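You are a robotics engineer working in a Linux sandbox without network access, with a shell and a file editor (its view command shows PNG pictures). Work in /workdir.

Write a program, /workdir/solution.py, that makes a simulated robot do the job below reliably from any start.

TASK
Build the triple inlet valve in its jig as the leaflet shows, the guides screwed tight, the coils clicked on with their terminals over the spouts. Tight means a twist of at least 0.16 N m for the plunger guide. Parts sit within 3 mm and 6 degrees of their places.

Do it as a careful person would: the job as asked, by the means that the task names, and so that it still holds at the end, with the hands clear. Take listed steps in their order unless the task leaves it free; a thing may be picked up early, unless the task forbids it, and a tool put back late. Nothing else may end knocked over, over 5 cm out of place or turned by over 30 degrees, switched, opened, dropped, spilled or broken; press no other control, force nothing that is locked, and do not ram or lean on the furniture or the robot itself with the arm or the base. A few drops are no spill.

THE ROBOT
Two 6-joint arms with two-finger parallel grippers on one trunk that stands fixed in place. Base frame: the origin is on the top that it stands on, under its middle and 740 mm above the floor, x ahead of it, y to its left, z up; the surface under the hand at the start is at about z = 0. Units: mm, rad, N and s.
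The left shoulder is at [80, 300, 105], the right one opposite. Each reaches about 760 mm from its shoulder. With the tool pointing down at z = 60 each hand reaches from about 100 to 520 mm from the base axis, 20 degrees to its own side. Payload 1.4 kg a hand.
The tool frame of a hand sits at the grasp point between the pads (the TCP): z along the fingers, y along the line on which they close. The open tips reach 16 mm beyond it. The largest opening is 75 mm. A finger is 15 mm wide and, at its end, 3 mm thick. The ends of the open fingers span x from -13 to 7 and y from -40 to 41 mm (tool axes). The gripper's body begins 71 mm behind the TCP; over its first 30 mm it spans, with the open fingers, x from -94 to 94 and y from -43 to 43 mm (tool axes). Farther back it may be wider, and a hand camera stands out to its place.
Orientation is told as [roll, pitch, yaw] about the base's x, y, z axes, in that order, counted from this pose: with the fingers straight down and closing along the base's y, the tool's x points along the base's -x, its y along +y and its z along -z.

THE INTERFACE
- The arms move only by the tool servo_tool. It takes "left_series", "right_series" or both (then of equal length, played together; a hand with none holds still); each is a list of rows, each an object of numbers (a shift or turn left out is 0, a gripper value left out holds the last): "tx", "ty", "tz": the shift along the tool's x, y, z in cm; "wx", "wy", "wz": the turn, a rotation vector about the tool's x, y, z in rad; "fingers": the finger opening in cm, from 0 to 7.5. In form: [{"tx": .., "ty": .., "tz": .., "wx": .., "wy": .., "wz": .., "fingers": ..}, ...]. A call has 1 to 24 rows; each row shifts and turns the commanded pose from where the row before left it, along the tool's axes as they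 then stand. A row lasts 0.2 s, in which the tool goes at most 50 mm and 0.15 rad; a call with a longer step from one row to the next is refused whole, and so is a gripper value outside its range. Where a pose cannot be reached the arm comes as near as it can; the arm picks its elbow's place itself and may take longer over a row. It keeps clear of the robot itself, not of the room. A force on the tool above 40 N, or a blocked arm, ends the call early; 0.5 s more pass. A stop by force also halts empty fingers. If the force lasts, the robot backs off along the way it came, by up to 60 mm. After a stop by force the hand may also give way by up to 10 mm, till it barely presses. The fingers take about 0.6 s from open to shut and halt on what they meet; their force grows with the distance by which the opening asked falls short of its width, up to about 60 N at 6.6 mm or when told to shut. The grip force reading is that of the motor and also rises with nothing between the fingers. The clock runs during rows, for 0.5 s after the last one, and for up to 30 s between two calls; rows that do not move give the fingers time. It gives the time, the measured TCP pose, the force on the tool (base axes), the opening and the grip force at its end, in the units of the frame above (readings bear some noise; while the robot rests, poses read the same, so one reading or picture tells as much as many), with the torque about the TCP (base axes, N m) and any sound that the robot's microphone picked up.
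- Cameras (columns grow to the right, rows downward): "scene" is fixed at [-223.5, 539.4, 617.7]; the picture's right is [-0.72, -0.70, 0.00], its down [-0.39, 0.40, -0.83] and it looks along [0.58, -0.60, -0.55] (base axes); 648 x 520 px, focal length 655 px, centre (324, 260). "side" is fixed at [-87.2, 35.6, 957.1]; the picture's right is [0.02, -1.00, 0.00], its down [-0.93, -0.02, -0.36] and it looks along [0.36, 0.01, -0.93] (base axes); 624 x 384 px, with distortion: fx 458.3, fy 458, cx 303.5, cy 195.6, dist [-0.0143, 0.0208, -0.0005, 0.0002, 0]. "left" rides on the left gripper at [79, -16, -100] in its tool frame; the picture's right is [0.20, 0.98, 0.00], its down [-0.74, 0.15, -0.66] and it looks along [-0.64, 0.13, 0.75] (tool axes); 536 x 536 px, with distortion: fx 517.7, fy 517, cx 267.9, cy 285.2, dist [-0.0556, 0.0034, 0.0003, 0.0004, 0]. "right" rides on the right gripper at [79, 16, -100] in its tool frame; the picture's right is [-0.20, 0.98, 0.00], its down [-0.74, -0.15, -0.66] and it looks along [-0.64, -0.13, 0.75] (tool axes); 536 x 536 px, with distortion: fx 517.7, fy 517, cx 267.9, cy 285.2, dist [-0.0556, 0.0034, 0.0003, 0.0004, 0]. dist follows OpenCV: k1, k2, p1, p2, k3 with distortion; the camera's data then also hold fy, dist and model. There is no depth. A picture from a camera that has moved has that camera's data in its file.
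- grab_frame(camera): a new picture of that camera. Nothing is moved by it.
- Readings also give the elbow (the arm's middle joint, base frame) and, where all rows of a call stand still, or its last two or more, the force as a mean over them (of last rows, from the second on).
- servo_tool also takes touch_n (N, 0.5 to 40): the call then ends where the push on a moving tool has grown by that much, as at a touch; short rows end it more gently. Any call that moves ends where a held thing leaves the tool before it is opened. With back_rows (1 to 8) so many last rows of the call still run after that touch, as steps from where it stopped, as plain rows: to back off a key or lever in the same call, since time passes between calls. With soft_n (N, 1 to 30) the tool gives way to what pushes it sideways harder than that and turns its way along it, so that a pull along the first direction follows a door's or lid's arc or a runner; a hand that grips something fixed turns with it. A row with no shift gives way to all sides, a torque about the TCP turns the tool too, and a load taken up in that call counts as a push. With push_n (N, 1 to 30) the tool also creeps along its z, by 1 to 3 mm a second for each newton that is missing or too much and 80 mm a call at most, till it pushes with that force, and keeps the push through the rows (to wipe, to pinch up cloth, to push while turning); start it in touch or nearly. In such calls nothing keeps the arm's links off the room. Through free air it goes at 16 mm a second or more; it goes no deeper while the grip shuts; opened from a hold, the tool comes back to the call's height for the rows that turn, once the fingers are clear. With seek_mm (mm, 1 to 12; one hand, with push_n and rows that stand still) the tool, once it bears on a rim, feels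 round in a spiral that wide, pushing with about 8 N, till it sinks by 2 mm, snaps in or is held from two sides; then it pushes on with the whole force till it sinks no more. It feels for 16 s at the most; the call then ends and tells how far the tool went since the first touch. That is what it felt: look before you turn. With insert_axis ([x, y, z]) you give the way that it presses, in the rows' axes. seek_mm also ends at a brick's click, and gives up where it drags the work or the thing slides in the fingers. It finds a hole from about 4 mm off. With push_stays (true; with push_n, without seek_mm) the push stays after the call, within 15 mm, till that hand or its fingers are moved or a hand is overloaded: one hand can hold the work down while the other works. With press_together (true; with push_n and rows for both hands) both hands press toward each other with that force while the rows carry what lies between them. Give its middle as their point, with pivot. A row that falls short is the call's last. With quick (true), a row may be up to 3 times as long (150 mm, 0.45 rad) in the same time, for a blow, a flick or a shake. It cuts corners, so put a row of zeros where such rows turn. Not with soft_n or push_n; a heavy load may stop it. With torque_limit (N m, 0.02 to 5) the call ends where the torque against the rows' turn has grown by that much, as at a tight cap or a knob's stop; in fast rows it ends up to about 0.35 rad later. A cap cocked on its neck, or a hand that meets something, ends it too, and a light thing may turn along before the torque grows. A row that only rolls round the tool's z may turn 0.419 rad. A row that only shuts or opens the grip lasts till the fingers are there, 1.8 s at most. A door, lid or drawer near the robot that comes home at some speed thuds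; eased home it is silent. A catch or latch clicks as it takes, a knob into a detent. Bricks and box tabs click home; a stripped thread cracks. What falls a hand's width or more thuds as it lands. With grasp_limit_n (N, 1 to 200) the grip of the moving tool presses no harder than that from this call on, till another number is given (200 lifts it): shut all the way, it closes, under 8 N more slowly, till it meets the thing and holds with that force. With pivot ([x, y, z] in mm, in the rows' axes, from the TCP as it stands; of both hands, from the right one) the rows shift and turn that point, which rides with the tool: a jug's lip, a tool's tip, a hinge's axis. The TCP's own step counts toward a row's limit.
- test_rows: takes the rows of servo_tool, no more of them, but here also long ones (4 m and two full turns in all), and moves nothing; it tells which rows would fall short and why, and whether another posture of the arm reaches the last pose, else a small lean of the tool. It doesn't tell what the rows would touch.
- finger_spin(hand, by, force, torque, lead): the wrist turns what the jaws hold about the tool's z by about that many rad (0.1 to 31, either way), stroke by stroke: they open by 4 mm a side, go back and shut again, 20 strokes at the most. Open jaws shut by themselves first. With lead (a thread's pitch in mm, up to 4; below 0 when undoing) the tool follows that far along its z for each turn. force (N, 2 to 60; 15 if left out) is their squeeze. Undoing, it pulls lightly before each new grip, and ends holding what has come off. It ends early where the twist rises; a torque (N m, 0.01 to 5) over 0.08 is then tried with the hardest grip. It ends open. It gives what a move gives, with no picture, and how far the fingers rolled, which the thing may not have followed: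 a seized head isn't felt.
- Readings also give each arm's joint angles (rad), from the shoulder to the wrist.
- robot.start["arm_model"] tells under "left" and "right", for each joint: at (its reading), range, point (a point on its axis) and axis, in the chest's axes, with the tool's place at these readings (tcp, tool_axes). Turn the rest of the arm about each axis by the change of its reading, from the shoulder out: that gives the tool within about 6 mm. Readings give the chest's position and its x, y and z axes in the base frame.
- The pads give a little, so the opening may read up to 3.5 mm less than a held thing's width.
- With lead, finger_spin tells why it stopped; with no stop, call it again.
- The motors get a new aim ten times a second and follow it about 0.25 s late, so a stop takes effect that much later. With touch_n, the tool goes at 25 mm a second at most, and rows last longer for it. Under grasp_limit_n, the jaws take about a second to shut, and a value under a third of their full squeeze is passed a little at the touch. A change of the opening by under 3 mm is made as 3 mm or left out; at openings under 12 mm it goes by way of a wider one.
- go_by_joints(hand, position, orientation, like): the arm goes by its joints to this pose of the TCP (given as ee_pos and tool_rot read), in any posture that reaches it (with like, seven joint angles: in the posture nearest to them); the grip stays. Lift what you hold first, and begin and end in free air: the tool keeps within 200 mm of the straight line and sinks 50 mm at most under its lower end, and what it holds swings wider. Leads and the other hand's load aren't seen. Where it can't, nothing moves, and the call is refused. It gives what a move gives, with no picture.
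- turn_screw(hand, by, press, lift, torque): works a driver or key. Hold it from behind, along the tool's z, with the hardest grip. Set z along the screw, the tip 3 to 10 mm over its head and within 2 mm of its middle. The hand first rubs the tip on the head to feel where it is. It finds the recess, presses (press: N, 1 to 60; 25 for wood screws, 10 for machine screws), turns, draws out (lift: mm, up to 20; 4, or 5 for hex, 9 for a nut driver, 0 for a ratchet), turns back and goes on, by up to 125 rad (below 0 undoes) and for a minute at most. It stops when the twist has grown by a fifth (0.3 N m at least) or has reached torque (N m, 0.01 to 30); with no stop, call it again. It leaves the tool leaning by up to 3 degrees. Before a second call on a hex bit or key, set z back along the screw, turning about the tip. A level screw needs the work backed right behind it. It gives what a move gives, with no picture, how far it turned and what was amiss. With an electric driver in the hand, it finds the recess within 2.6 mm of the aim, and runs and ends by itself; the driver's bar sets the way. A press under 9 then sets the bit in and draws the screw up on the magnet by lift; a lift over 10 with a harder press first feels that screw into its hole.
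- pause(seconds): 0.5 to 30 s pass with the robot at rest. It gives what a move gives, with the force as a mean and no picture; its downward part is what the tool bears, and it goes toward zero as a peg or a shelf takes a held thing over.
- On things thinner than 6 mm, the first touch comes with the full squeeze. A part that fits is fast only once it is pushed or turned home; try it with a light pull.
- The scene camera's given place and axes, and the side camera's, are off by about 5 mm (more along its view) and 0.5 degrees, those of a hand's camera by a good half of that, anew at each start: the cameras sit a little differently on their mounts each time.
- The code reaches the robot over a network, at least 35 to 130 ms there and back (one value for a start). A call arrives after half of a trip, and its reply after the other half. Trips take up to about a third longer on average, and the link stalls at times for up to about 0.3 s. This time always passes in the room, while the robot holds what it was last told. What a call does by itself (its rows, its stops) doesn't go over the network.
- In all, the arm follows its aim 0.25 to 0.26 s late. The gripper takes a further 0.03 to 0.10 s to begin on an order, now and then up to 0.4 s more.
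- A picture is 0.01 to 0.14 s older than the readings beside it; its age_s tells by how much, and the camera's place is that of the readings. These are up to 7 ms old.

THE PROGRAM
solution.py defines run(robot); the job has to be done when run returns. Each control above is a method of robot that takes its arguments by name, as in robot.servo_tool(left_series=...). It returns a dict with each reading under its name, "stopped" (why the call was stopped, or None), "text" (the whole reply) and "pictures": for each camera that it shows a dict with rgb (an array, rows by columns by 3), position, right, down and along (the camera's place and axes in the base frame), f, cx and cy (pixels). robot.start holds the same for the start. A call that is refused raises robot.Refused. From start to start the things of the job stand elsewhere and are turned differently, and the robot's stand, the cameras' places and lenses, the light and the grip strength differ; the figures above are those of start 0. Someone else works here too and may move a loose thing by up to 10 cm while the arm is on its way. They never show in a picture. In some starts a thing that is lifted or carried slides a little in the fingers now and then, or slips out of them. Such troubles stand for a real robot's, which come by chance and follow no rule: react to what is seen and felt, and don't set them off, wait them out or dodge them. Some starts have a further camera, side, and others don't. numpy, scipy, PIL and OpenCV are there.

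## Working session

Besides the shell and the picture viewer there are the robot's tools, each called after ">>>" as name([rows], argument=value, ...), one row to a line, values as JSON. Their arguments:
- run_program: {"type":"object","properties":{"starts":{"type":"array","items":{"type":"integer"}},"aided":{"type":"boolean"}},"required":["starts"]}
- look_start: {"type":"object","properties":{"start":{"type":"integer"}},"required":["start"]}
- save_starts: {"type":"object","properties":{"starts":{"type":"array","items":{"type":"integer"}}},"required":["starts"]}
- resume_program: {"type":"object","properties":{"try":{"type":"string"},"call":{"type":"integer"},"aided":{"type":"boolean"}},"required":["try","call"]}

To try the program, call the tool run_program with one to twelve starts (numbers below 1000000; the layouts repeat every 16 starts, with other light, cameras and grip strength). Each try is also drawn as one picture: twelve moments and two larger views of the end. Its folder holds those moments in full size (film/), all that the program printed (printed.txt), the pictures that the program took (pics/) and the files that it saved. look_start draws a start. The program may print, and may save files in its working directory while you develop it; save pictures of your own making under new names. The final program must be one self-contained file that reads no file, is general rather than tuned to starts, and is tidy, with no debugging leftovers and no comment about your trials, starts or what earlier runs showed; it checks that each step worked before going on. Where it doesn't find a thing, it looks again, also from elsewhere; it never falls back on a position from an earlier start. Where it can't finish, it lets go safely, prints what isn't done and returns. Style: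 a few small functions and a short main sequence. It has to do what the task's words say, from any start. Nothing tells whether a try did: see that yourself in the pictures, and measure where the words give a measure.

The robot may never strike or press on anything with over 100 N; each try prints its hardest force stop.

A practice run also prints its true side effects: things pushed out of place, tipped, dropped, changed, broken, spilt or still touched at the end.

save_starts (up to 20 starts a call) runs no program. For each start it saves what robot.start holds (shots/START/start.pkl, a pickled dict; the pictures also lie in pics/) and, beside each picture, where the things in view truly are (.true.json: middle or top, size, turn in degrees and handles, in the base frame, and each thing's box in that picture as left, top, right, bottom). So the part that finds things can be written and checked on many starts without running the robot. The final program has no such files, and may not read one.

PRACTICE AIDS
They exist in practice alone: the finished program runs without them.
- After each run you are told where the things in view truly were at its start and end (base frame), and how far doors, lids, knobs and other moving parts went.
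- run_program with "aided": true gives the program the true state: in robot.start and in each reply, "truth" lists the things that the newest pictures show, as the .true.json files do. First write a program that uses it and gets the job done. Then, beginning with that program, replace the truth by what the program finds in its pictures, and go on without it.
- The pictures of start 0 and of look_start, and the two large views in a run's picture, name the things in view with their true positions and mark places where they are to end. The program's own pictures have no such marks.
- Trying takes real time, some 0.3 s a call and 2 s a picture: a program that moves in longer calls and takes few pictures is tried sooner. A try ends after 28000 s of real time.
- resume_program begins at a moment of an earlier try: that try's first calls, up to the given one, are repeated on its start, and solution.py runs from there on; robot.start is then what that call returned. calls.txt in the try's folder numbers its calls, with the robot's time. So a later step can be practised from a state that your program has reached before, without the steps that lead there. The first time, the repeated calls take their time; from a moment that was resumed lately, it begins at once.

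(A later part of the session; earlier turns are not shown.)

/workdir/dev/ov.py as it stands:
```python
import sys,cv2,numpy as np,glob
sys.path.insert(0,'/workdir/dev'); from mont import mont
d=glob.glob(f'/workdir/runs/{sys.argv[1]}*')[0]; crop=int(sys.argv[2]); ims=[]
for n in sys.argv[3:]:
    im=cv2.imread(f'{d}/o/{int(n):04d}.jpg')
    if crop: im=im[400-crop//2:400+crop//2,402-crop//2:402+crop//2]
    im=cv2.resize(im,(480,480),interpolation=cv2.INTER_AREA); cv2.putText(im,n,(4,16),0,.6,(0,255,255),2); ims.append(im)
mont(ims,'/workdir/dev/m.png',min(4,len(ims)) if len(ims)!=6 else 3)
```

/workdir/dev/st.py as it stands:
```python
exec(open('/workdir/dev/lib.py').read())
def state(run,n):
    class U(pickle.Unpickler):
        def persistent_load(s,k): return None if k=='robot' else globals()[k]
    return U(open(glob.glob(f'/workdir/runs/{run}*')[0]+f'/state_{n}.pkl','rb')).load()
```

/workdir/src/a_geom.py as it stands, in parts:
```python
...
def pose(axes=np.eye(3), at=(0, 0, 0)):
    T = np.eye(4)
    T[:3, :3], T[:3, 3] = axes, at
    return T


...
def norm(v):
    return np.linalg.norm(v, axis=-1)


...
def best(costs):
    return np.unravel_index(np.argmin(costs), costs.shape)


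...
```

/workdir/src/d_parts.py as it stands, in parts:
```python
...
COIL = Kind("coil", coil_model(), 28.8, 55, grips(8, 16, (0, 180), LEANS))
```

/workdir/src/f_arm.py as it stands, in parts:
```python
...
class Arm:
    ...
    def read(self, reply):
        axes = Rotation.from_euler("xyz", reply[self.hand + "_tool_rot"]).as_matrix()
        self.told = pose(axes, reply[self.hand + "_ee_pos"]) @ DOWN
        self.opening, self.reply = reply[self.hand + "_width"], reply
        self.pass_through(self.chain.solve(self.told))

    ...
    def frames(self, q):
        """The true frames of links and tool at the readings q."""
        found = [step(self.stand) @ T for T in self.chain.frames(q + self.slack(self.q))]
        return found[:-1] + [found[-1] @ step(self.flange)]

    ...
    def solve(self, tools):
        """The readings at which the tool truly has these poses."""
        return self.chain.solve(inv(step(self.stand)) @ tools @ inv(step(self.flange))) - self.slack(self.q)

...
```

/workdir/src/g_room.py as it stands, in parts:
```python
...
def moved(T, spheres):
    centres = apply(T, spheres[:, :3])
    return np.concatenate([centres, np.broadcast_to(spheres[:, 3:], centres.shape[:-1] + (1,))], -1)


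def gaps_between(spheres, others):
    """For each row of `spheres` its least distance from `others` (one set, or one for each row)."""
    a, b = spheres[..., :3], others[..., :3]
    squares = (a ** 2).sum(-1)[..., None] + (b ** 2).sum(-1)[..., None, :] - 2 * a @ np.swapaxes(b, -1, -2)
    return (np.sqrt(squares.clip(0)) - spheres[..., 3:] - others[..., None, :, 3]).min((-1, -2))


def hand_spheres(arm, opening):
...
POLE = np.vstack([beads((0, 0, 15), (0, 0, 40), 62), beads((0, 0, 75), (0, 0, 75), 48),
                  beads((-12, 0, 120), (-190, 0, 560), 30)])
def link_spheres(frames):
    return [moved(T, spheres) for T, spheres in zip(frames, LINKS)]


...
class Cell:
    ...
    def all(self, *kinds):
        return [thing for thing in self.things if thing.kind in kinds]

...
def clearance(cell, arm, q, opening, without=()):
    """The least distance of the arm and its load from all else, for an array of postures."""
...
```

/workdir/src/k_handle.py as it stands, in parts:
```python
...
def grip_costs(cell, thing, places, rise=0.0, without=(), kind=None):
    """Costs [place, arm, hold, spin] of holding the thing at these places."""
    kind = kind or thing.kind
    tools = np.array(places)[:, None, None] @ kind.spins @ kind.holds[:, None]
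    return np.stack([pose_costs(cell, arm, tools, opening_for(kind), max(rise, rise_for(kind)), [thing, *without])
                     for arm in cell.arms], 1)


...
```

```bash
cd /workdir && sed -n '/STEP fit_diaphragm (0/,/STEP fit_diaphragm (55/p' runs/024_start10/log.txt | grep -vE "out of view|see (jig|valve|rack)" | cut -c1-130 | sed -n '14,75p'
```

```text
[ 150   180s]      see diaphragm ok s=0.69  (-0.4 -0.1 0.7 -0.0 0.0 -0.0)
[ 150   180s]      settle (0.0 0.6 -0.4 0.1 0.1 0.1) -> (0.0 0.6 -0.4 0.1 0.1 0.1) 0
[ 151   181s]      fingers 0 -> 7.0 6.3 crept [-0.06  0.03  0.2 ]
[ 152   184s]     glide [230. 201.  56.] err (0.0 -0.2 0.2 -0.1 -0.1 0.0) F [1.7, -1.0, -0.1]
[ 153   184s]     see diaphragm* ok s=0.59  (-1.0 0.3 1.4 0.3 0.5 0.4)
[ 153   184s] insert left 8
[ 156   190s]    see diaphragm* ok s=0.60  (-2.1 0.4 3.7 0.1 0.7 0.3)
[ 157   193s]    glide [ 303. -104.   73.] err (-1.0 0.3 -1.4 0.3 -0.1 0.0) F [2.1, -5.8, 1.7]
[ 158   194s]    see diaphragm* ok s=0.63  (-1.7 0.4 3.7 0.1 0.4 0.3)
[ 158   194s]     offset [-1.09  0.45 10.34] yaw 0.3
[ 160   197s]    settle (-1.1 0.5 -0.2 0.6 -0.4 0.3) -> (-0.2 -0.3 -0.8 0.8 -0.6 -1.0) 2
[ 161   198s]    see diaphragm* ok s=0.61  (-1.4 0.4 2.9 0.1 0.2 0.3)
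[ 161   199s]     offset [-0.02 -0.04  9.66] yaw -0.7
[ 162   201s]    glide [ 302. -104.   66.] err (0.3 0.6 -1.6 0.1 -0.4 0.0) F [1.4, -4.6, 0.7]
[ 162   201s]     offset [0.46 0.64 3.38] yaw 0.0
[ 163   202s]    glide [ 302. -104.   61.] err (0.3 0.5 2.7 0.1 -0.4 0.0) F [1.2, -0.3, 1.4]
[ 163   202s]     offset [0.51 0.54 2.69] yaw 0.0
[ 164   203s]    glide [ 302. -104.   58.] err (0.4 0.4 5.1 0.1 -0.4 0.0) F [1.3, -2.9, 3.4]
[ 164   203s]     offset [0.57 0.41 2.59] yaw 0.0
[ 165   205s]    glide [ 302. -104.   56.] err (0.4 0.3 7.4 0.0 -0.4 0.0) F [2.3, -3.7, 5.4]
[ 165   205s]     offset [0.57 0.26 2.39] yaw 0.0
[ 166   206s]    see diaphragm* ok s=0.61  (-1.0 0.3 2.4 -0.1 -0.2 0.0)
[ 166   207s]     offset [0.54 0.58 2.73] yaw 0.1
[ 167   209s]    glide [ 303. -103.   77.] err (0.1 -0.8 3.4 -0.3 -0.1 -0.0) F [-1.2, 3.2, -1.0]
[ 168   210s]    see diaphragm* ok s=0.58  (-1.2 0.3 2.6 -0.1 -0.1 0.2)
[ 169   212s]    glide [ 302. -104.   73.] err (0.5 1.2 0.2 0.1 -0.1 -0.0) F [0.9, -2.1, 1.0]
[ 170   213s]    see diaphragm* ok s=0.61  (-1.2 0.3 2.9 -0.1 -0.2 0.1)
[ 170   214s]     offset [ 0.41  1.45 12.13] yaw 0.1
[ 178   223s]    settle (0.4 1.4 1.6 0.2 0.1 0.1) -> (0.4 -0.5 -0.8 -0.3 0.2 -0.1) 8
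[ 179   224s]    see diaphragm* ok s=0.58  (-1.1 0.3 2.5 -0.1 -0.1 0.2)
[ 179   224s]     offset [ 0.41 -0.57  9.75] yaw 0.0
[ 180   226s]    settle (0.4 -0.6 -0.7 -0.3 0.3 0.0) -> (0.3 -0.0 -0.9 -0.4 0.3 1.1) 1
[ 181   227s]    see diaphragm* ok s=0.60  (-1.1 0.3 2.5 -0.1 -0.1 0.1)
[ 181   227s]     offset [0.21 0.24 9.75] yaw 1.3
[ 182   230s]    glide [ 302. -104.   65.] err (0.4 1.3 -0.4 0.0 0.2 0.5) F [2.4, -4.4, 1.7]
[ 182   230s]     offset [0.33 1.34 4.63] yaw 0.5
[ 183   231s]    glide [ 302. -104.   60.] err (0.3 1.4 2.9 0.1 -0.1 0.2) F [0.2, -1.5, 2.1]
[ 183   231s]     offset [0.3  1.45 2.95] yaw 0.2
[ 184   233s]    glide [ 302. -104.   58.] err (0.3 1.4 5.1 0.1 -0.1 0.2) F [0.1, -1.0, 5.1]
[ 184   233s]     offset [0.31 1.46 2.56] yaw 0.2
[ 185   234s]    glide [ 302. -104.   55.] err (0.4 1.2 7.4 0.1 -0.2 0.2) F [0.5, -1.2, 5.5]
[ 185   234s]     offset [0.48 1.3  2.46] yaw 0.2
[ 186   235s]    see diaphragm* ok s=0.60  (-1.0 0.3 2.8 -0.1 -0.2 -0.1)
[ 186   236s]     offset [0.48 1.37 3.26] yaw 0.0
[ 187   238s]    glide [ 302. -102.   76.] err (-0.5 1.0 1.5 0.2 0.1 -0.1) F [-1.1, 3.6, -1.0]
[ 188   239s]    see diaphragm* ok s=0.64  (-1.2 0.3 2.7 -0.1 -0.1 0.1)
[ 189   241s]    glide [ 302. -104.   72.] err (0.4 2.0 -1.5 0.2 -0.0 0.1) F [0.2, 1.9, 0.1]
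[ 190   242s]    see diaphragm* ok s=0.61  (-1.1 0.3 2.5 0.0 0.0 0.1)
[ 190   243s]     offset [ 0.49  2.05 10.79] yaw 0.3
[ 195   249s]    settle (0.5 2.1 0.3 0.3 -0.1 0.3) -> (0.1 0.1 0.5 0.2 0.1 -1.2) 5
[ 196   250s]    see diaphragm* ok s=0.59  (-0.9 0.2 2.2 -0.0 -0.0 0.1)
[ 196   251s]     offset [ 0.48  0.47 10.79] yaw -1.1
[ 199   254s]    settle (0.5 0.5 0.3 0.3 0.2 -1.1) -> (0.2 0.2 0.3 -0.3 0.1 0.5) 3
[ 200   255s]    see diaphragm* ok s=0.62  (-0.9 0.3 2.3 -0.1 -0.1 0.1)
[ 200   256s]     offset [ 0.48  0.63 10.81] yaw 0.8
[ 204   261s]    settle (0.5 0.6 0.3 -0.3 0.2 0.8) -> (0.2 0.2 0.6 0.1 0.4 -0.5) 4
[ 205   263s]    see diaphragm* ok s=0.60  (-0.9 0.3 2.2 0.0 0.0 0.1)
[ 205   263s]     offset [ 0.36  0.27 11.22] yaw -0.4
[ 206   265s]    glide [ 302. -104.   64.] err (1.6 -0.2 0.8 -0.1 -0.2 -0.0) F [0.7, -1.7, 0.8]
[ 206   265s]     offset [ 1.65 -0.25  5.76] yaw -0.0
[ 207   268s]    glide [ 302. -104.   59.] err (1.8 -0.9 4.1 -0.5 -0.3 -0.0) F [2.1, -4.1, 4.5]
[ 207   268s]     offset [ 1.98 -1.1   4.09] yaw -0.0
```

```bash
cd /workdir && python3 dev/ov.py 024_start10 330 150 153 161 166 && grep -E "diaphragm\*|offset|fingers 0" runs/024_start9/log.txt | sed -n '3,36p' | cut -c1-100
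```

```text
[  95   124s]     offset [ 0.37  0.4  13.73] yaw -0.3
[ 100   129s]     offset [ 0.23 -0.18 13.85] yaw 0.2
[ 101   130s]     offset [0.06 0.71 6.47] yaw 0.2
[ 102   132s]     offset [0.21 0.61 0.78] yaw 0.2
[ 103   133s]     offset [-0.13  0.77  0.93] yaw 0.1
[ 106   136s]     offset [-0.14  0.45  0.01] yaw -0.0
[ 116   145s]      fingers 0 -> 5.4 18.4 crept [ 0.09 -0.06  0.42]
[ 118   148s]     see diaphragm* ok s=0.59  (-1.4 0.7 2.2 -0.3 0.1 -0.2)
[ 121   152s]    see diaphragm* ok s=0.57  (-1.4 0.9 1.9 0.2 0.2 -0.2)
[ 123   154s]    see diaphragm* ok s=0.55  (-1.4 1.0 2.0 0.1 0.1 -0.2)
[ 123   154s]     offset [-0.22  0.75 12.99] yaw -0.2
[ 125   156s]    see diaphragm* ok s=0.55  (-1.6 1.0 2.1 -0.0 0.1 -0.0)
[ 125   157s]     offset [-0.23  0.17  9.73] yaw 0.2
[ 126   159s]     offset [-0.37  1.1   3.15] yaw 0.3
[ 127   160s]     offset [0.28 0.55 0.66] yaw 0.2
[ 128   161s]    see diaphragm* ok s=0.59  (-1.4 0.9 2.0 -0.1 -0.1 -0.1)
[ 128   162s]     offset [0.39 0.78 0.86] yaw 0.0
[ 131   165s]     offset [ 0.55  0.62 -0.03] yaw 0.0
[ 142   176s]      fingers 0 -> 8.2 4.6 crept [-0.1  0.   0.2]
[ 144   179s]     see diaphragm* ok s=0.68  (-0.1 0.1 0.0 0.0 0.5 -0.2)
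[ 147   183s]    see diaphragm* ok s=0.66  (0.2 0.2 -0.5 0.2 -0.1 -0.2)
[ 149   185s]    see diaphragm* ok s=0.66  (0.2 0.3 -0.5 0.1 -0.0 -0.2)
[ 149   185s]     offset [-0.99 -0.31 11.55] yaw -0.2
[ 158   192s]    see diaphragm* ok s=0.67  (0.2 0.2 -0.5 0.1 -0.0 -0.1)
[ 158   193s]     offset [ 0.63  0.26 10.47] yaw -1.0
[ 161   195s]    see diaphragm* ok s=0.66  (0.2 0.2 -0.4 0.0 0.0 -0.1)
[ 161   195s]     offset [ 0.23  0.08 10.57] yaw 0.4
[ 162   196s]     offset [-0.54 -0.72  4.69] yaw 0.2
[ 163   198s]     offset [-1.3 -1.3  0.1] yaw 0.2
[ 164   199s]    see diaphragm* ok s=0.62  (-0.1 -0.2 0.2 0.0 -0.0 -0.0)
[ 164   199s]     offset [-1.48 -1.01  0.2 ] yaw 0.1
[ 167   202s]     offset [-0.54 -0.67 -0.01] yaw -75.0
[ 178   212s]      fingers 0 -> 7.2 6.6 crept [0.08 0.05 0.2 ]
[ 180   214s]     see diaphragm* ok s=0.66  (-0.4 0.0 0.8 0.3 -0.1 0.1)
```

View /workdir/dev/m.png

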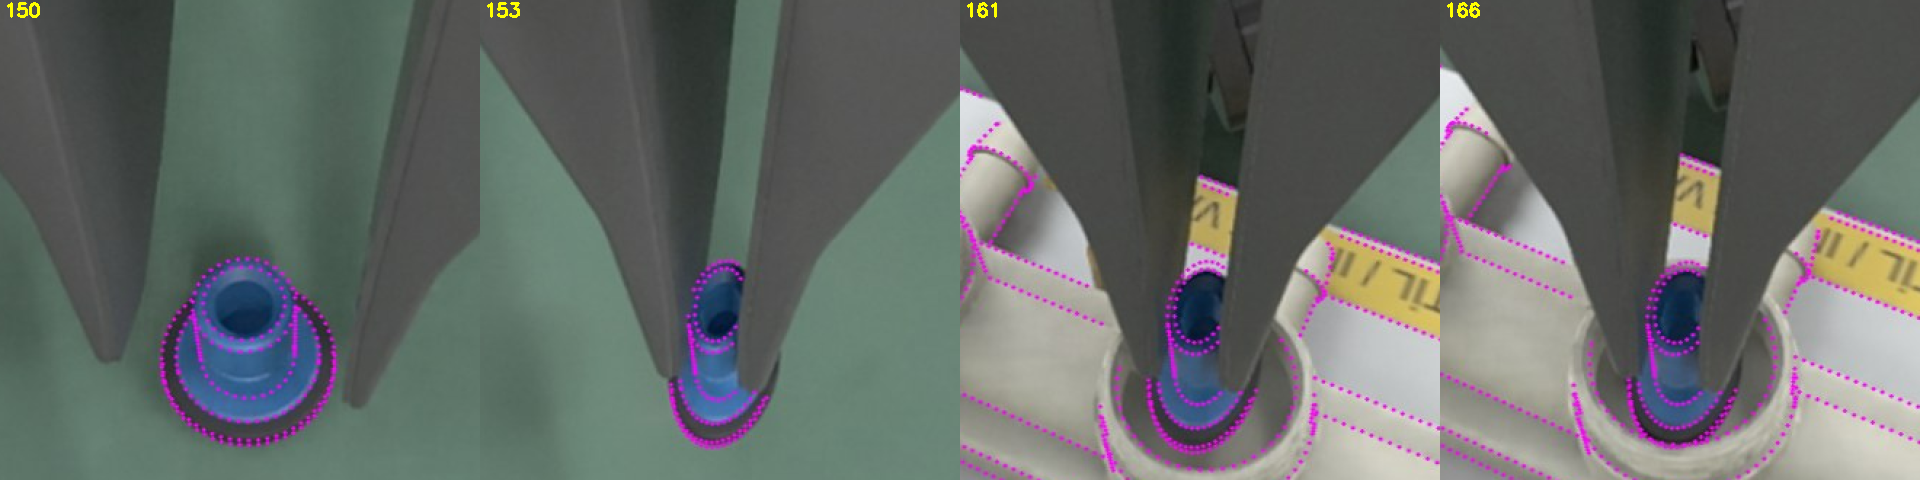

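```bash
cd /workdir && sed -n '/STEP fit_coil (55/,/free_hands/p' runs/024_start9/log.txt | cut -c1-330 | tail -12; cat > dev/t9.py <<'EOF'
exec(open('/workdir/dev/st.py').read())
cell=state('024_start9',723)
c=[t for t in cell.all(COIL) if not t.done][0]; print(c.pose)
G=grip_costs(cell,c,[c.pose]); print(G[0,:,:,0])
arm=cell.arms[1]
for h in np.argsort(G[0,1,:,0])[:5]:
    T=c.pose@COIL.holds[h]; q=arm.solve(T); S=moved(T,hand_spheres(arm,43.8)); d=norm(S[:,None,:3]-POLE[:,:3])-S[:,3:]-POLE[:,3]
    i,j=best(d); print(h,G[0,1,h,0].round(1),q,'pole',d.min().round(1),S[i],POLE[j],'clear',clearance(cell,arm,q[None],43.8,[c]), [round(float((norm(L[:,None,:3]-POLE[:,:3])-L[:,3:]-POLE[:,3]).min())) for L in link_spheres(arm.frames(q))], 'self',gaps_between(S[None],np.concatenate(link_spheres(arm.frames(q))[:2])))
EOF
python3 dev/t9.py
```

```text
[ 727  1201s]      see coil ok s=0.62  (0.2 -1.1 -0.4 0.1 -0.0 -0.0)
[ 728  1202s]      glide [ 78. -63.  46.] err (-0.4 -0.4 1.0 0.2 0.2 -0.1) F [-1.1, -0.4, 1.1]
[ 729  1203s]      see coil ok s=0.60  (0.4 0.5 -0.2 0.2 0.0 0.3)
[ 730  1204s]       >> servo_tool {} None right hand out of reach, approached as far as the arm can: row 2 (row 2: the arm would meet the robot's body; short by 4.0 mm and 0.0 rad)
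[ 730  1204s]    FOLLOW failed [ 1.5  -2.17  2.42  0.61 -0.03  0.03] -> [[ 1.5  -2.16  2.44  0.58 -0.03  0.03]
 [ 1.5  -2.15  2.46  0.56 -0.03  0.03]
 [ 1.5  -2.13  2.48  0.52 -0.03  0.03]
 [ 1.5  -2.12  2.5   0.49 -0.03  0.03]] at [ 1.5  -2.17  2.42  0.61 -0.03  0.03] [1.504, -0.597, 0.0, 2.662, 0.372, 1.606, 0.033]
[ 730  1204s]    !! TROUBLE in reach_for : the hand could not go where it should
[ 730  1204s]   !! TROUBLE in pick : the hand could not go where it should
[ 730  1204s]  !! TROUBLE in fetch : the hand could not go where it should
[ 730  1204s] free_hands
[[  0.12  -0.99  -0.    78.34]
 [  0.99   0.12  -0.   -56.16]
 [  0.    -0.     1.    -0.  ]
 [  0.     0.     0.     1.  ]]
[[ inf  inf  inf  inf  inf  inf  inf  inf  inf 6.03 3.97  inf  inf  inf  inf  inf  inf  inf]
 [ inf  inf  inf  inf  inf  inf  inf  inf 5.83  inf  inf  inf  inf  inf  inf  inf  inf  inf]]
8 5.8 [ 1.52 -2.12  2.49  0.5  -0.05  0.03] pole 6.3 [ 50.49 -49.82  63.71   6.5 ] [ 0.  0. 40. 62.] clear [6.29] [193, 223, 149, 83, 86] self [46.63]
0 inf [ 1.49 -1.44  1.84  1.16 -0.01  0.01] pole -13.3 [51.92 -8.24 66.03 10.  ] [ 0.  0. 40. 62.] clear [-13.34] [193, 199, 74, 54, 46] self [83.63]
2 inf [ 1.5  -1.61  2.    1.   -0.02  0.02] pole -8.4 [ 50.79 -17.7   73.91  10.  ] [ 0.  0. 40. 62.] clear [-8.42] [193, 206, 83, 52, 52] self [72.76]
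1 inf [ 1.49 -1.27  1.68  1.34 -0.01  0.01] pole -16.0 [52.89 -0.13 58.46 10.  ] [ 0.  0. 40. 62.] clear [-15.98] [193, 186, 77, 60, 42] self [89.95]
4 inf [ 1.5  -1.78  2.16  0.83 -0.02  0.02] pole -3.5 [ 52.44 -33.48  58.93   6.5 ] [ 0.  0. 40. 62.] clear [-3.47] [193, 212, 100, 56, 62] self [57.75]
```

```bash
cd /workdir && sed -n '/STEP screw_guide (0/,/STEP fit_guide (55/p' runs/024_start9/log.txt | grep -vE "out of view|see (jig|valve|rack)" | cut -c1-130 | sed -n '8,62p'
```

```text
[ 471   643s]     glide [307.  -1. 114.] err (0.4 0.1 -4.2 0.4 0.1 0.0) F [3.0, -2.3, 2.2]
[ 472   644s]     see plunger g ok s=0.59  (-0.1 -0.1 -0.4 0.1 -0.0 0.0)
[ 473   646s]     glide [307.  -1.  74.] err (0.3 -0.2 -0.5 0.3 0.1 0.0) F [-0.8, -0.5, 0.8]
[ 474   646s]    fingers 29.5 -> 29.2 0.0 crept [ 0.01 -0.05  0.22]
[ 475   650s]     swing [195. 285.] True tq [0.08, 0.04, -0.04] F [3.9, -3.1, 1.7] 29.2
[ 475   650s]  grip left plunger guide@[308.  -2.  66.] 1.1
[ 476   651s]     see plunger g ok s=0.59  (-0.4 -0.2 -0.0 0.1 -0.1 0.0)
[ 477   653s]     settle (0.5 -3.1 -1.8 -0.3 0.0 -0.5) -> (0.8 0.6 -1.0 0.6 -0.3 0.3) 1
[ 478   654s]     fingers 0 -> 19.8 33.2 crept [ 0.32 -0.29 -0.2 ]
[ 478   654s]     offset [-0.17 -0.09 32.16] yaw 134.7
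[ 480   669s]     swing [285.  60.] True tq [0.12, 0.04, 0.1] F [1.0, -4.5, 2.1] 19.0
[ 481   670s]    fingers 29.5 -> 29.9 0.2 crept [-0.58 -0.36 -0.06]
[ 483   677s]     swing [ 61. 285.] True tq [-0.02, 0.04, -0.02] F [2.5, -1.0, -0.1] 29.9
[ 483   677s]  grip left plunger guide@[308.  -2.  65.] 1.1
[ 484   678s]     see plunger g ok s=0.61  (1.0 -0.7 -0.1 0.0 0.0 0.0)
[ 487   680s]     settle (0.1 -3.7 -1.8 -0.4 0.1 -0.5) -> (0.9 0.6 0.5 0.5 -0.0 -0.1) 3
[ 488   682s]     fingers 0 -> 19.0 30.1 crept [0.32 0.17 0.01]
[ 488   682s]     offset [-0.32  0.05 31.  ] yaw 134.8
[ 490   704s]     swing [285.  60.] True tq [-0.02, 0.06, 0.11] F [1.1, -3.2, 2.0] 19.0
[ 491   706s]    fingers 29.5 -> 29.9 0.0 crept [-0.03 -0.07 -0.07]
[ 493   713s]     swing [ 61. 285.] True tq [0.02, 0.03, -0.04] F [2.5, -2.4, 0.5] 29.9
[ 493   713s]  grip left plunger guide@[308.  -1.  64.] 1.1
[ 494   714s]     see plunger g ok s=0.60  (-0.3 -0.4 -0.2 0.0 0.0 0.0)
[ 496   715s]     settle (-1.0 0.1 -1.6 0.1 0.3 -0.3) -> (0.8 0.3 0.6 -0.1 0.1 -0.3) 2
[ 497   717s]     fingers 0 -> 19.0 32.9 crept [ 0.85 -0.62  1.73]
[ 497   717s]     offset [-0.25 -0.08 29.72] yaw 134.7
[ 499   736s]     swing [285.  60.] True tq [0.06, 0.07, 0.1] F [2.7, -4.6, 3.0] 18.8
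[ 500   737s]    fingers 29.5 -> 29.8 0.0 crept [ 0.13 -0.28  0.74]
[ 502   743s]     swing [ 61. 285.] True tq [0.04, 0.04, -0.01] F [2.1, -3.6, -0.5] 29.8
[ 502   743s]  grip left plunger guide@[309.  -1.  62.] 1.1
[ 503   744s]     see plunger g ok s=0.57  (-0.3 0.2 -0.3 0.0 -0.0 0.0)
[ 506   746s]     settle (-0.2 -0.6 -1.2 0.3 0.1 -0.7) -> (0.9 0.6 1.1 0.4 0.0 0.1) 3
[ 507   748s]     fingers 0 -> 18.7 33.6 crept [ 1.13 -0.94  2.96]
[ 507   748s]     offset [-0.12 -0.03 28.39] yaw 134.8
[ 509   763s]     swing [285.  60.] True tq [0.17, 0.09, 0.08] F [2.0, -2.7, 2.9] 18.6
[ 510   764s]    fingers 29.5 -> 29.6 0.1 crept [0.02 0.19 0.09]
[ 512   769s]     swing [ 61. 285.] True tq [0.03, -0.01, -0.02] F [3.2, -1.5, 0.7] 29.6
[ 512   769s]  grip left plunger guide@[309.  -1.  61.] 1.1
[ 513   770s]     see plunger g ok s=0.62  (0.3 0.6 0.1 0.1 0.0 -0.0)
[ 514   771s]     settle (1.2 -1.8 0.0 0.2 -0.0 -0.4) -> (0.3 -0.5 -0.2 0.5 0.3 0.1) 1
[ 515   773s]     fingers 0 -> 19.0 33.8 crept [ 1.19 -0.06  2.83]
[ 515   773s]     offset [-0.19 -0.02 27.11] yaw 135.0
[ 518   796s]     swing [285.  60.] True tq [0.07, 0.03, 0.09] F [0.9, -2.6, 1.3] 19.9
[ 519   797s]    fingers 29.5 -> 29.9 0.0 crept [ 0.02 -0.03  0.1 ]
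[ 521   802s]     swing [ 61. 285.] True tq [0.08, -0.01, -0.04] F [3.4, -2.4, 0.6] 29.9
[ 521   802s]  grip left plunger guide@[308.  -1.  60.] 1.1
[ 522   803s]     see plunger g ok s=0.60  (0.2 -0.2 0.1 0.0 0.1 -0.0)
[ 525   805s]     settle (2.0 0.9 -0.0 0.3 0.1 -0.4) -> (-0.2 -0.0 0.5 0.3 0.6 -0.1) 3
[ 526   806s]     fingers 0 -> 19.8 33.8 crept [ 0.33 -0.38  0.98]
[ 526   806s]     offset [-0.17 -0.08 26.03] yaw 135.2
[ 528   817s]     >> servo_tool {'torque_limit': 0.15} stopped in row 7 (left hand): the torque grew by the amount asked; the comm
[ 528   817s]     swing [285.  60.] False tq [-0.09, -0.02, 0.04] F [-0.2, 1.5, -0.1] 19.1
[ 528   817s]  tighten left plunger guide@[308.  -1.  60.]
[ 529   818s]      swing [175. 175.] True tq [-0.1, 0.06, 0.23] F [0.6, 1.0, 1.6] 19.0
[ 530   820s]      swing [173. 173.] True tq [-0.08, 0.04, 0.64] F [2.1, 0.1, 4.6] 19.0
```

```bash
cd /workdir && ls src dev && wc -l src/* && cat build.py && cat src/a_geom.py src/b_solid.py src/c_view.py
```

```text
dev:
base.py
cal.pkl
cal1.py
cal2.py
ed.py
fing.py
fing2.py
fing3.py
fingp.pkl
fit2.py
fitjig.py
jigp.pkl
joint.pkl
lib.py
lm.py
m.png
m1.png
m2.png
mont.py
ov.py
rect.py
room.py
scene0.png
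scene1.png
shapes.py
sheet.py
side0.png
side1.png
st.py
steps.py
stiff.py
sv.py
sv2.py
sv3.py
sv4.py
sv5.py
sv6.py
t1.py
t2.py
t3.py
t4.py
t5.py
t6.py
t7.py
t8.py
t9.py
ws.py
x_full.py
x_log.py
x_m2.py
x_m3.py
x_m4.py
x_mech.py
x_s1.py
x_steps.py
zoom.py

src:
a_geom.py
b_solid.py
c_view.py
d_parts.py
e_chain.py
f_arm.py
g_room.py
h_measure.py
i_survey.py
j_search.py
k_handle.py
l_task.py
m_main.py
   98 src/a_geom.py
  102 src/b_solid.py
  106 src/c_view.py
  121 src/d_parts.py
   57 src/e_chain.py
  183 src/f_arm.py
  199 src/g_room.py
  132 src/h_measure.py
  108 src/i_survey.py
  126 src/j_search.py
  122 src/k_handle.py
  113 src/l_task.py
  151 src/m_main.py
 1618 total
import sys,glob,base64,zlib
mods=sorted(glob.glob('/workdir/src/[a-z]_*.py'))
s=''.join(open(f).read() for f in mods)
res='RESUME=None\n'
for t in sys.argv[1:]:
    if '@' in t:
        r,n=t.split('@'); d=glob.glob(f'/workdir/runs/{r}*')[0]
        res=f"RESUME=({base64.b64encode(zlib.compress(open(f'{d}/state_{n}.pkl','rb').read()))!r},{n})\n"
    else: s+='\n\n'+open(f'/workdir/dev/{t}.py').read()
if sys.argv[1:]: s+='\n'+res
open('/workdir/solution.py','w').write(s.rstrip('\n')+'\n')
compile(s,'solution.py','exec'); print(len(s.split('\n')),'lines')
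"""Builds the triple inlet valve in its jig.

The parts are found by colour and then measured by fitting their edges in the hand cameras'
pictures. Every such fit also corrects the model of the arm, so that the hand can be set
against the work to a fraction of a millimetre. Units: mm, rad, N.
"""
import itertools

import cv2
import numpy as np
from scipy.linalg import block_diag
from scipy.sparse.csgraph import dijkstra
from scipy.spatial import ConvexHull
from scipy.spatial.transform import Rotation

# ---------------------------------------------------------------- poses (4 x 4)

X, Y, Z = np.eye(3)
DEG = np.pi / 180
DOWN = np.diag([-1.0, 1.0, -1.0, 1.0])


class Trouble(Exception):
    """A step that did not work out."""


class Unreachable(Trouble):
    """A place that the arms cannot get to."""


def pose(axes=np.eye(3), at=(0, 0, 0)):
    T = np.eye(4)
    T[:3, :3], T[:3, 3] = axes, at
    return T


def shift(x=0.0, y=0.0, z=0.0):
    return pose(at=(x, y, z))


def turn(vector):
    return pose(cv2.Rodrigues(np.array(vector, float))[0])


def turns(axis, angles):
    """Turns about one of the coordinate axes, for an array of angles."""
    T = np.tile(np.eye(4), np.shape(angles) + (1, 1))
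    i, j = (np.argmax(axis) + 1) % 3, (np.argmax(axis) + 2) % 3
    T[..., i, i] = T[..., j, j] = np.cos(angles)
    T[..., j, i], T[..., i, j] = np.sin(angles), -np.sin(angles)
    return T


def inv(T):
    return pose(T[:3, :3].T, -T[:3, :3].T @ T[:3, 3])


def apply(T, points):
    points = np.asarray(points, float)
    return points @ np.swapaxes(T[..., :3, :3], -1, -2) + (T[..., None, :3, 3] if points.ndim > 1 else T[..., :3, 3])


def step(six):
    """The pose of a shift and a rotation vector."""
    return shift(*six[:3]) @ turn(six[3:])


def as_step(T):
    return np.r_[T[:3, 3], Rotation.from_matrix(T[:3, :3]).as_rotvec()]


def norm(v):
    return np.linalg.norm(v, axis=-1)


def unit(v):
    return v / (norm(v)[..., None] + 1e-12)


def best(costs):
    return np.unravel_index(np.argmin(costs), costs.shape)


def yaw_of(T):
    return np.arctan2(T[1, 0], T[0, 0])


def spread(*sigmas):
    """Covariance of a pose from three sigmas in mm and three in degrees."""
    return np.diag(np.square(np.r_[sigmas[:3], np.radians(sigmas[3:])]))


def adjoint(T):
    """Carries a small step from the frame T into its parent frame."""
    R = T[:3, :3]
    return np.block([[R, np.cross(T[:3, 3], R.T).T], [np.zeros((3, 3)), R]])



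# ---------------------------------------------------------------- solids

def along_line(a, b, gap):
    n = max(1, int(norm(b - a) / gap + 0.51))
    return a + np.outer((np.arange(n) + 0.5) / n, b - a), np.tile(unit(b - a), (n, 1))


class Block:
    """The convex hull of some corners; `lines` lists the pairs of them whose edges show."""

    def __init__(self, corners, lines=None):
        self.corners = np.array(corners, float)
        hull = ConvexHull(self.corners)
        self.planes = hull.equations
        self.lines = lines if lines is not None else [
            sorted(set(hull.simplices[i]) & set(hull.simplices[j])) for i, near in enumerate(hull.neighbors)
            for j in near if i < j and self.planes[i, :3] @ self.planes[j, :3] < 0.99]

    def edges(self, eye, gap):
        return [along_line(self.corners[a], self.corners[b], gap) for a, b in sorted(self.lines)]

    def hides(self, points, rays):
        depth = points @ self.planes[:, :3].T + self.planes[:, 3] + 0.1
        rate = rays @ self.planes[:, :3].T + 1e-9
        cut = -depth / rate
        enter = np.where(rate < 0, cut, 0).max(1).clip(0)
        return enter < np.where(rate > 0, cut, 1e3).min(1)


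class Lathe:
    """A turned solid from its (radius, height) outline; `rings` lists the corners that show."""

    def __init__(self, outline, rings=None):
        self.outline = np.array(outline, float)
        self.rings = [i for i in (range(len(outline)) if rings is None else rings) if outline[i][0] > 0]
        radius, (low, high) = self.outline[:, 0].max(), np.sort(self.outline[:, 1])[[0, -1]]
        self.corners = np.array([(r * np.cos(a), r * np.sin(a), z)
                                 for a in np.arange(10) * np.pi / 5 for r, z in outline if r > 0])
        self.middle, self.size = Z * (low + high) / 2, np.hypot(radius, (high - low) / 2)
        self.origin = np.array([-radius - 1, low - 1])
        cut = np.zeros((int((high - low + 2) * 10), int((radius + 1) * 20)), np.uint8)
        for side in (1, -1):
            cv2.fillPoly(cut, [np.int32((self.outline * (side, 1) - self.origin) * 10 + 0.5)], 1)
        self.cut = cv2.erode(cut, np.ones((5, 5), np.uint8))

    def edges(self, eye, gap):
        found = []
        for r, z in self.outline[self.rings]:
            a = np.linspace(0, 2 * np.pi, max(8, int(6.283 * r / gap)), endpoint=False)
            found.append((np.c_[r * np.cos(a), r * np.sin(a), 0 * a + z], np.c_[-np.sin(a), np.cos(a), 0 * a]))
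        for (r, z), (r2, z2) in zip(self.outline, self.outline[1:]):
            cosine = (r + (r - r2) / (z2 - z) * (z - eye[2])) / np.hypot(*eye[:2]) if z2 > z + 1 else 2
            for a in np.arctan2(eye[1], eye[0]) + np.arccos(cosine) * np.array([1, -1]) if abs(cosine) < 1 else ():
                out = np.array([np.cos(a), np.sin(a), 0])
                found.append(along_line(r * out + z * Z, r2 * out + z2 * Z, gap))
        return found

    def hides(self, points, rays):
        ahead = np.sum((self.middle - points) * rays, 1)
        near = (norm(points + ahead[:, None] * rays - self.middle) < self.size) & (ahead > -self.size)
        hidden = np.zeros(len(points), bool)
        if near.any():
            t = np.linspace((ahead[near] - self.size).clip(0.2), ahead[near] + self.size, 40, axis=1)
            P = points[near, None] + t[..., None] * rays[near, None]
            cell = np.float32((np.dstack([np.hypot(P[..., 0], P[..., 1]), P[..., 2]]) - self.origin) * 10)
            hidden[near] = cv2.remap(self.cut, cell, None, cv2.INTER_NEAREST).any(1)
        return hidden


def box(xs, ys, zs):
    return Block(list(itertools.product(xs, ys, zs)))


def rod(radius, low, high, rings=None):
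    return Lathe([(0, low), (radius, low), (radius, high), (0, high)], rings)


def model(*solids):
    """A model is a list of (solid, pose)."""
    return [(solid, np.eye(4)) for solid in solids]


def placed(T, parts):
    return [(solid, T @ at) for solid, at in parts]


def visible_edges(parts, eye, gap, screens=()):
    """Points on the edges of a model that are seen from `eye`, and the edges' directions there."""
    points, ways = [], []
    for solid, at in parts:
        for P, way in solid.edges(apply(np.linalg.inv(at), eye), gap):
            points.append(apply(at, P))
            ways.append(way @ at[:3, :3].T)
    points, ways = np.vstack(points), np.vstack(ways)
    shown = np.arange(len(points))
    for solid, at in [*parts, *screens]:
        back = np.linalg.inv(at)
        P = apply(back, points[shown])
        shown = shown[~solid.hides(P, unit(apply(back, eye) - P))]
    return points, ways, shown


# ---------------------------------------------------------------- pictures and model fitting

class View:
    """A picture without its distortion, and its camera's pose."""

    def __init__(self, picture):
        self.K = np.array([[picture["f"], 0, picture["cx"]],
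                           [0, picture.get("fy", picture["f"]), picture["cy"]], [0, 0, 1.0]])
        self.rgb = cv2.undistort(np.float32(picture["rgb"]), self.K, np.array(picture.get("dist", np.zeros(5))))
        axes = np.c_[picture["right"], picture["down"], picture["along"]]
        self.pose = pose(Rotation.from_matrix(axes).as_matrix(), picture["position"])
        smooth = cv2.GaussianBlur(self.rgb, (0, 0), 0.7)
        level = cv2.GaussianBlur(self.rgb.mean(2), (0, 0), 2.5)[..., None] + 40
        self.slopes = [cv2.Sobel(smooth, cv2.CV_32F, *d, scale=1 / 8) / level for d in ((1, 0), (0, 1))]
        self.screened = np.zeros(self.rgb.shape[:2], np.uint8)

    def project(self, points):
        """Pixels of points in the camera's frame."""
        return (points / points[..., 2:].clip(1))[..., :2] * np.diag(self.K)[:2] + self.K[:2, 2]

    def shows(self, pixels, margin=4):
        size = np.array(self.rgb.shape[1::-1])
        column, row = np.int32(pixels.clip(0, size - 1)).T
        return ((pixels > margin) & (pixels < size - margin)).all(-1) & (self.screened[row, column] == 0).T

    def contrast(self, pixels, normals):
        """How much of an edge lies at the pixels, across the normals."""
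        gx, gy = (cv2.remap(g, np.float32(pixels), None, cv2.INTER_LINEAR) for g in self.slopes)
        nx, ny = normals[:, 0, None, None], normals[:, 1, None, None]
        return np.sqrt(np.sum((gx * nx + gy * ny) ** 2 - (gy * nx - gx * ny) ** 2, 2).clip(0))

    def edge_peaks(self, pixels, normals, reach):
        """Offsets and strengths (0 to 1) of the edges met along each normal."""
        offsets = np.arange(-reach - 1, reach + 2.0)
        g = self.contrast(pixels[:, None] + offsets[:, None] * normals[:, None], normals)
        before, here, after = g[:, :-2], g[:, 1:-1], g[:, 2:]
        peak = (here > before) & (here >= after)
        fine = np.where(peak, (before - after) / (2 * (before + after - 2 * here) - 1e-9), 0)
        return offsets[1:-1] + fine, peak * here ** 2 / (here ** 2 + 0.04 ** 2)

    def outline(self, parts, T, screens=(), gap=5.0):
        """Edge points of a model at T (camera frame): points, pixels, normals, d(offset)/d(step)."""
        eye = inv(T)[:3, 3]
        points, ways, shown = visible_edges(parts, eye, gap * np.linalg.norm(eye) / self.K[0, 0],
                                            placed(inv(T), screens))
        shown = shown[self.shows(self.project(apply(T, points[shown])))]
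        return (points[shown], *self.linearise(points[shown], ways[shown], T))

    def linearise(self, points, ways, T):
        P = apply(T, points)
        pixels = self.project(P)
        way = unit(self.project(P + 0.01 * ways @ T[:3, :3].T) - pixels)
        normals = way[:, ::-1] * (1, -1)
        pull = np.c_[normals, -np.sum(normals * P[:, :2], 1) / P[:, 2]] * self.K[0, 0] / P[:, 2:] @ T[:3, :3]
        return pixels, normals, np.c_[pull, np.cross(points, pull)]


def match(offsets, strengths, expected, width):
    """For each edge point the offset that it is drawn to, and how strongly."""
    w = strengths * np.exp(-0.5 * ((offsets - expected[:, None]) / width) ** 2)
    total = w.sum(1)
    return np.sum(w * offsets, 1) / (total + 1e-9), total / (total + 0.3)


def refine(view, parts, start, prior, cov, screens=(), widths=(4, 2, 1, 1)):
    """Fits a model's pose (camera frame) to the edges. Returns pose, covariance and score."""
    T, known = start, np.linalg.inv(cov)
    info, score = known, 0.0
    for width in widths:
        _, pixels, normals, J = view.outline(parts, T, screens)
        if len(pixels) < 12:
            return T, cov, 0.0
        offsets, strengths = view.edge_peaks(pixels, normals, int(3 * width + 2))
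        off, delta = as_step(inv(prior) @ T), np.zeros(6)
        for _ in range(8):
            target, weight = match(offsets, strengths, J @ delta, width)
            A = J.T * weight / (2.0 * width) ** 2
            info = A @ J + known
            delta = np.linalg.solve(info, A @ target - known @ off)
        T = T @ step(delta)
        score = np.mean((strengths * np.exp(-0.5 * (offsets - (J @ delta)[:, None]) ** 2)).max(1))
    return T, np.linalg.inv(info), score


def slide(view, parts, T, reach, screens=()):
    """Slides a model's outline over the picture by up to `reach` pixels. Returns score and pose."""
    _, pixels, normals, _ = view.outline(parts, T, screens, gap=8.0)
    if len(pixels) < 12:
        return 0.0, T
    if not hasattr(view, "maps"):
        gx, gy = view.slopes
        view.maps = []
        for a in np.arange(12) * np.pi / 12:
            g = np.sum((gx * np.cos(a) + gy * np.sin(a)) ** 2 - 3 * (gy * np.cos(a) - gx * np.sin(a)) ** 2, 2).clip(0)
            g = cv2.dilate(np.float32(g / (g + 0.04 ** 2) * (view.screened == 0)), np.ones((3, 3)))
            view.maps.append(np.pad(cv2.GaussianBlur(g, (0, 0), 1.3), 300))
    bins = np.round(np.arctan2(normals[:, 1], normals[:, 0]) * 12 / np.pi).astype(int) % 12
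    reach = int(min(reach, 280))
    votes = sum(view.maps[b][v - reach:v + reach + 1:2, u - reach:u + reach + 1:2]
                for b, (u, v) in zip(bins, np.int32(pixels + 300.5))) / len(pixels)
    dv, du = 2 * np.array(np.unravel_index(votes.argmax(), votes.shape)) - reach
    centre = pixels.mean(0)
    rays = unit(np.c_[[centre, centre + (du, dv)], [1, 1]] @ np.linalg.inv(view.K).T)
    return votes.max(), turn(np.cross(*rays)) @ T
```

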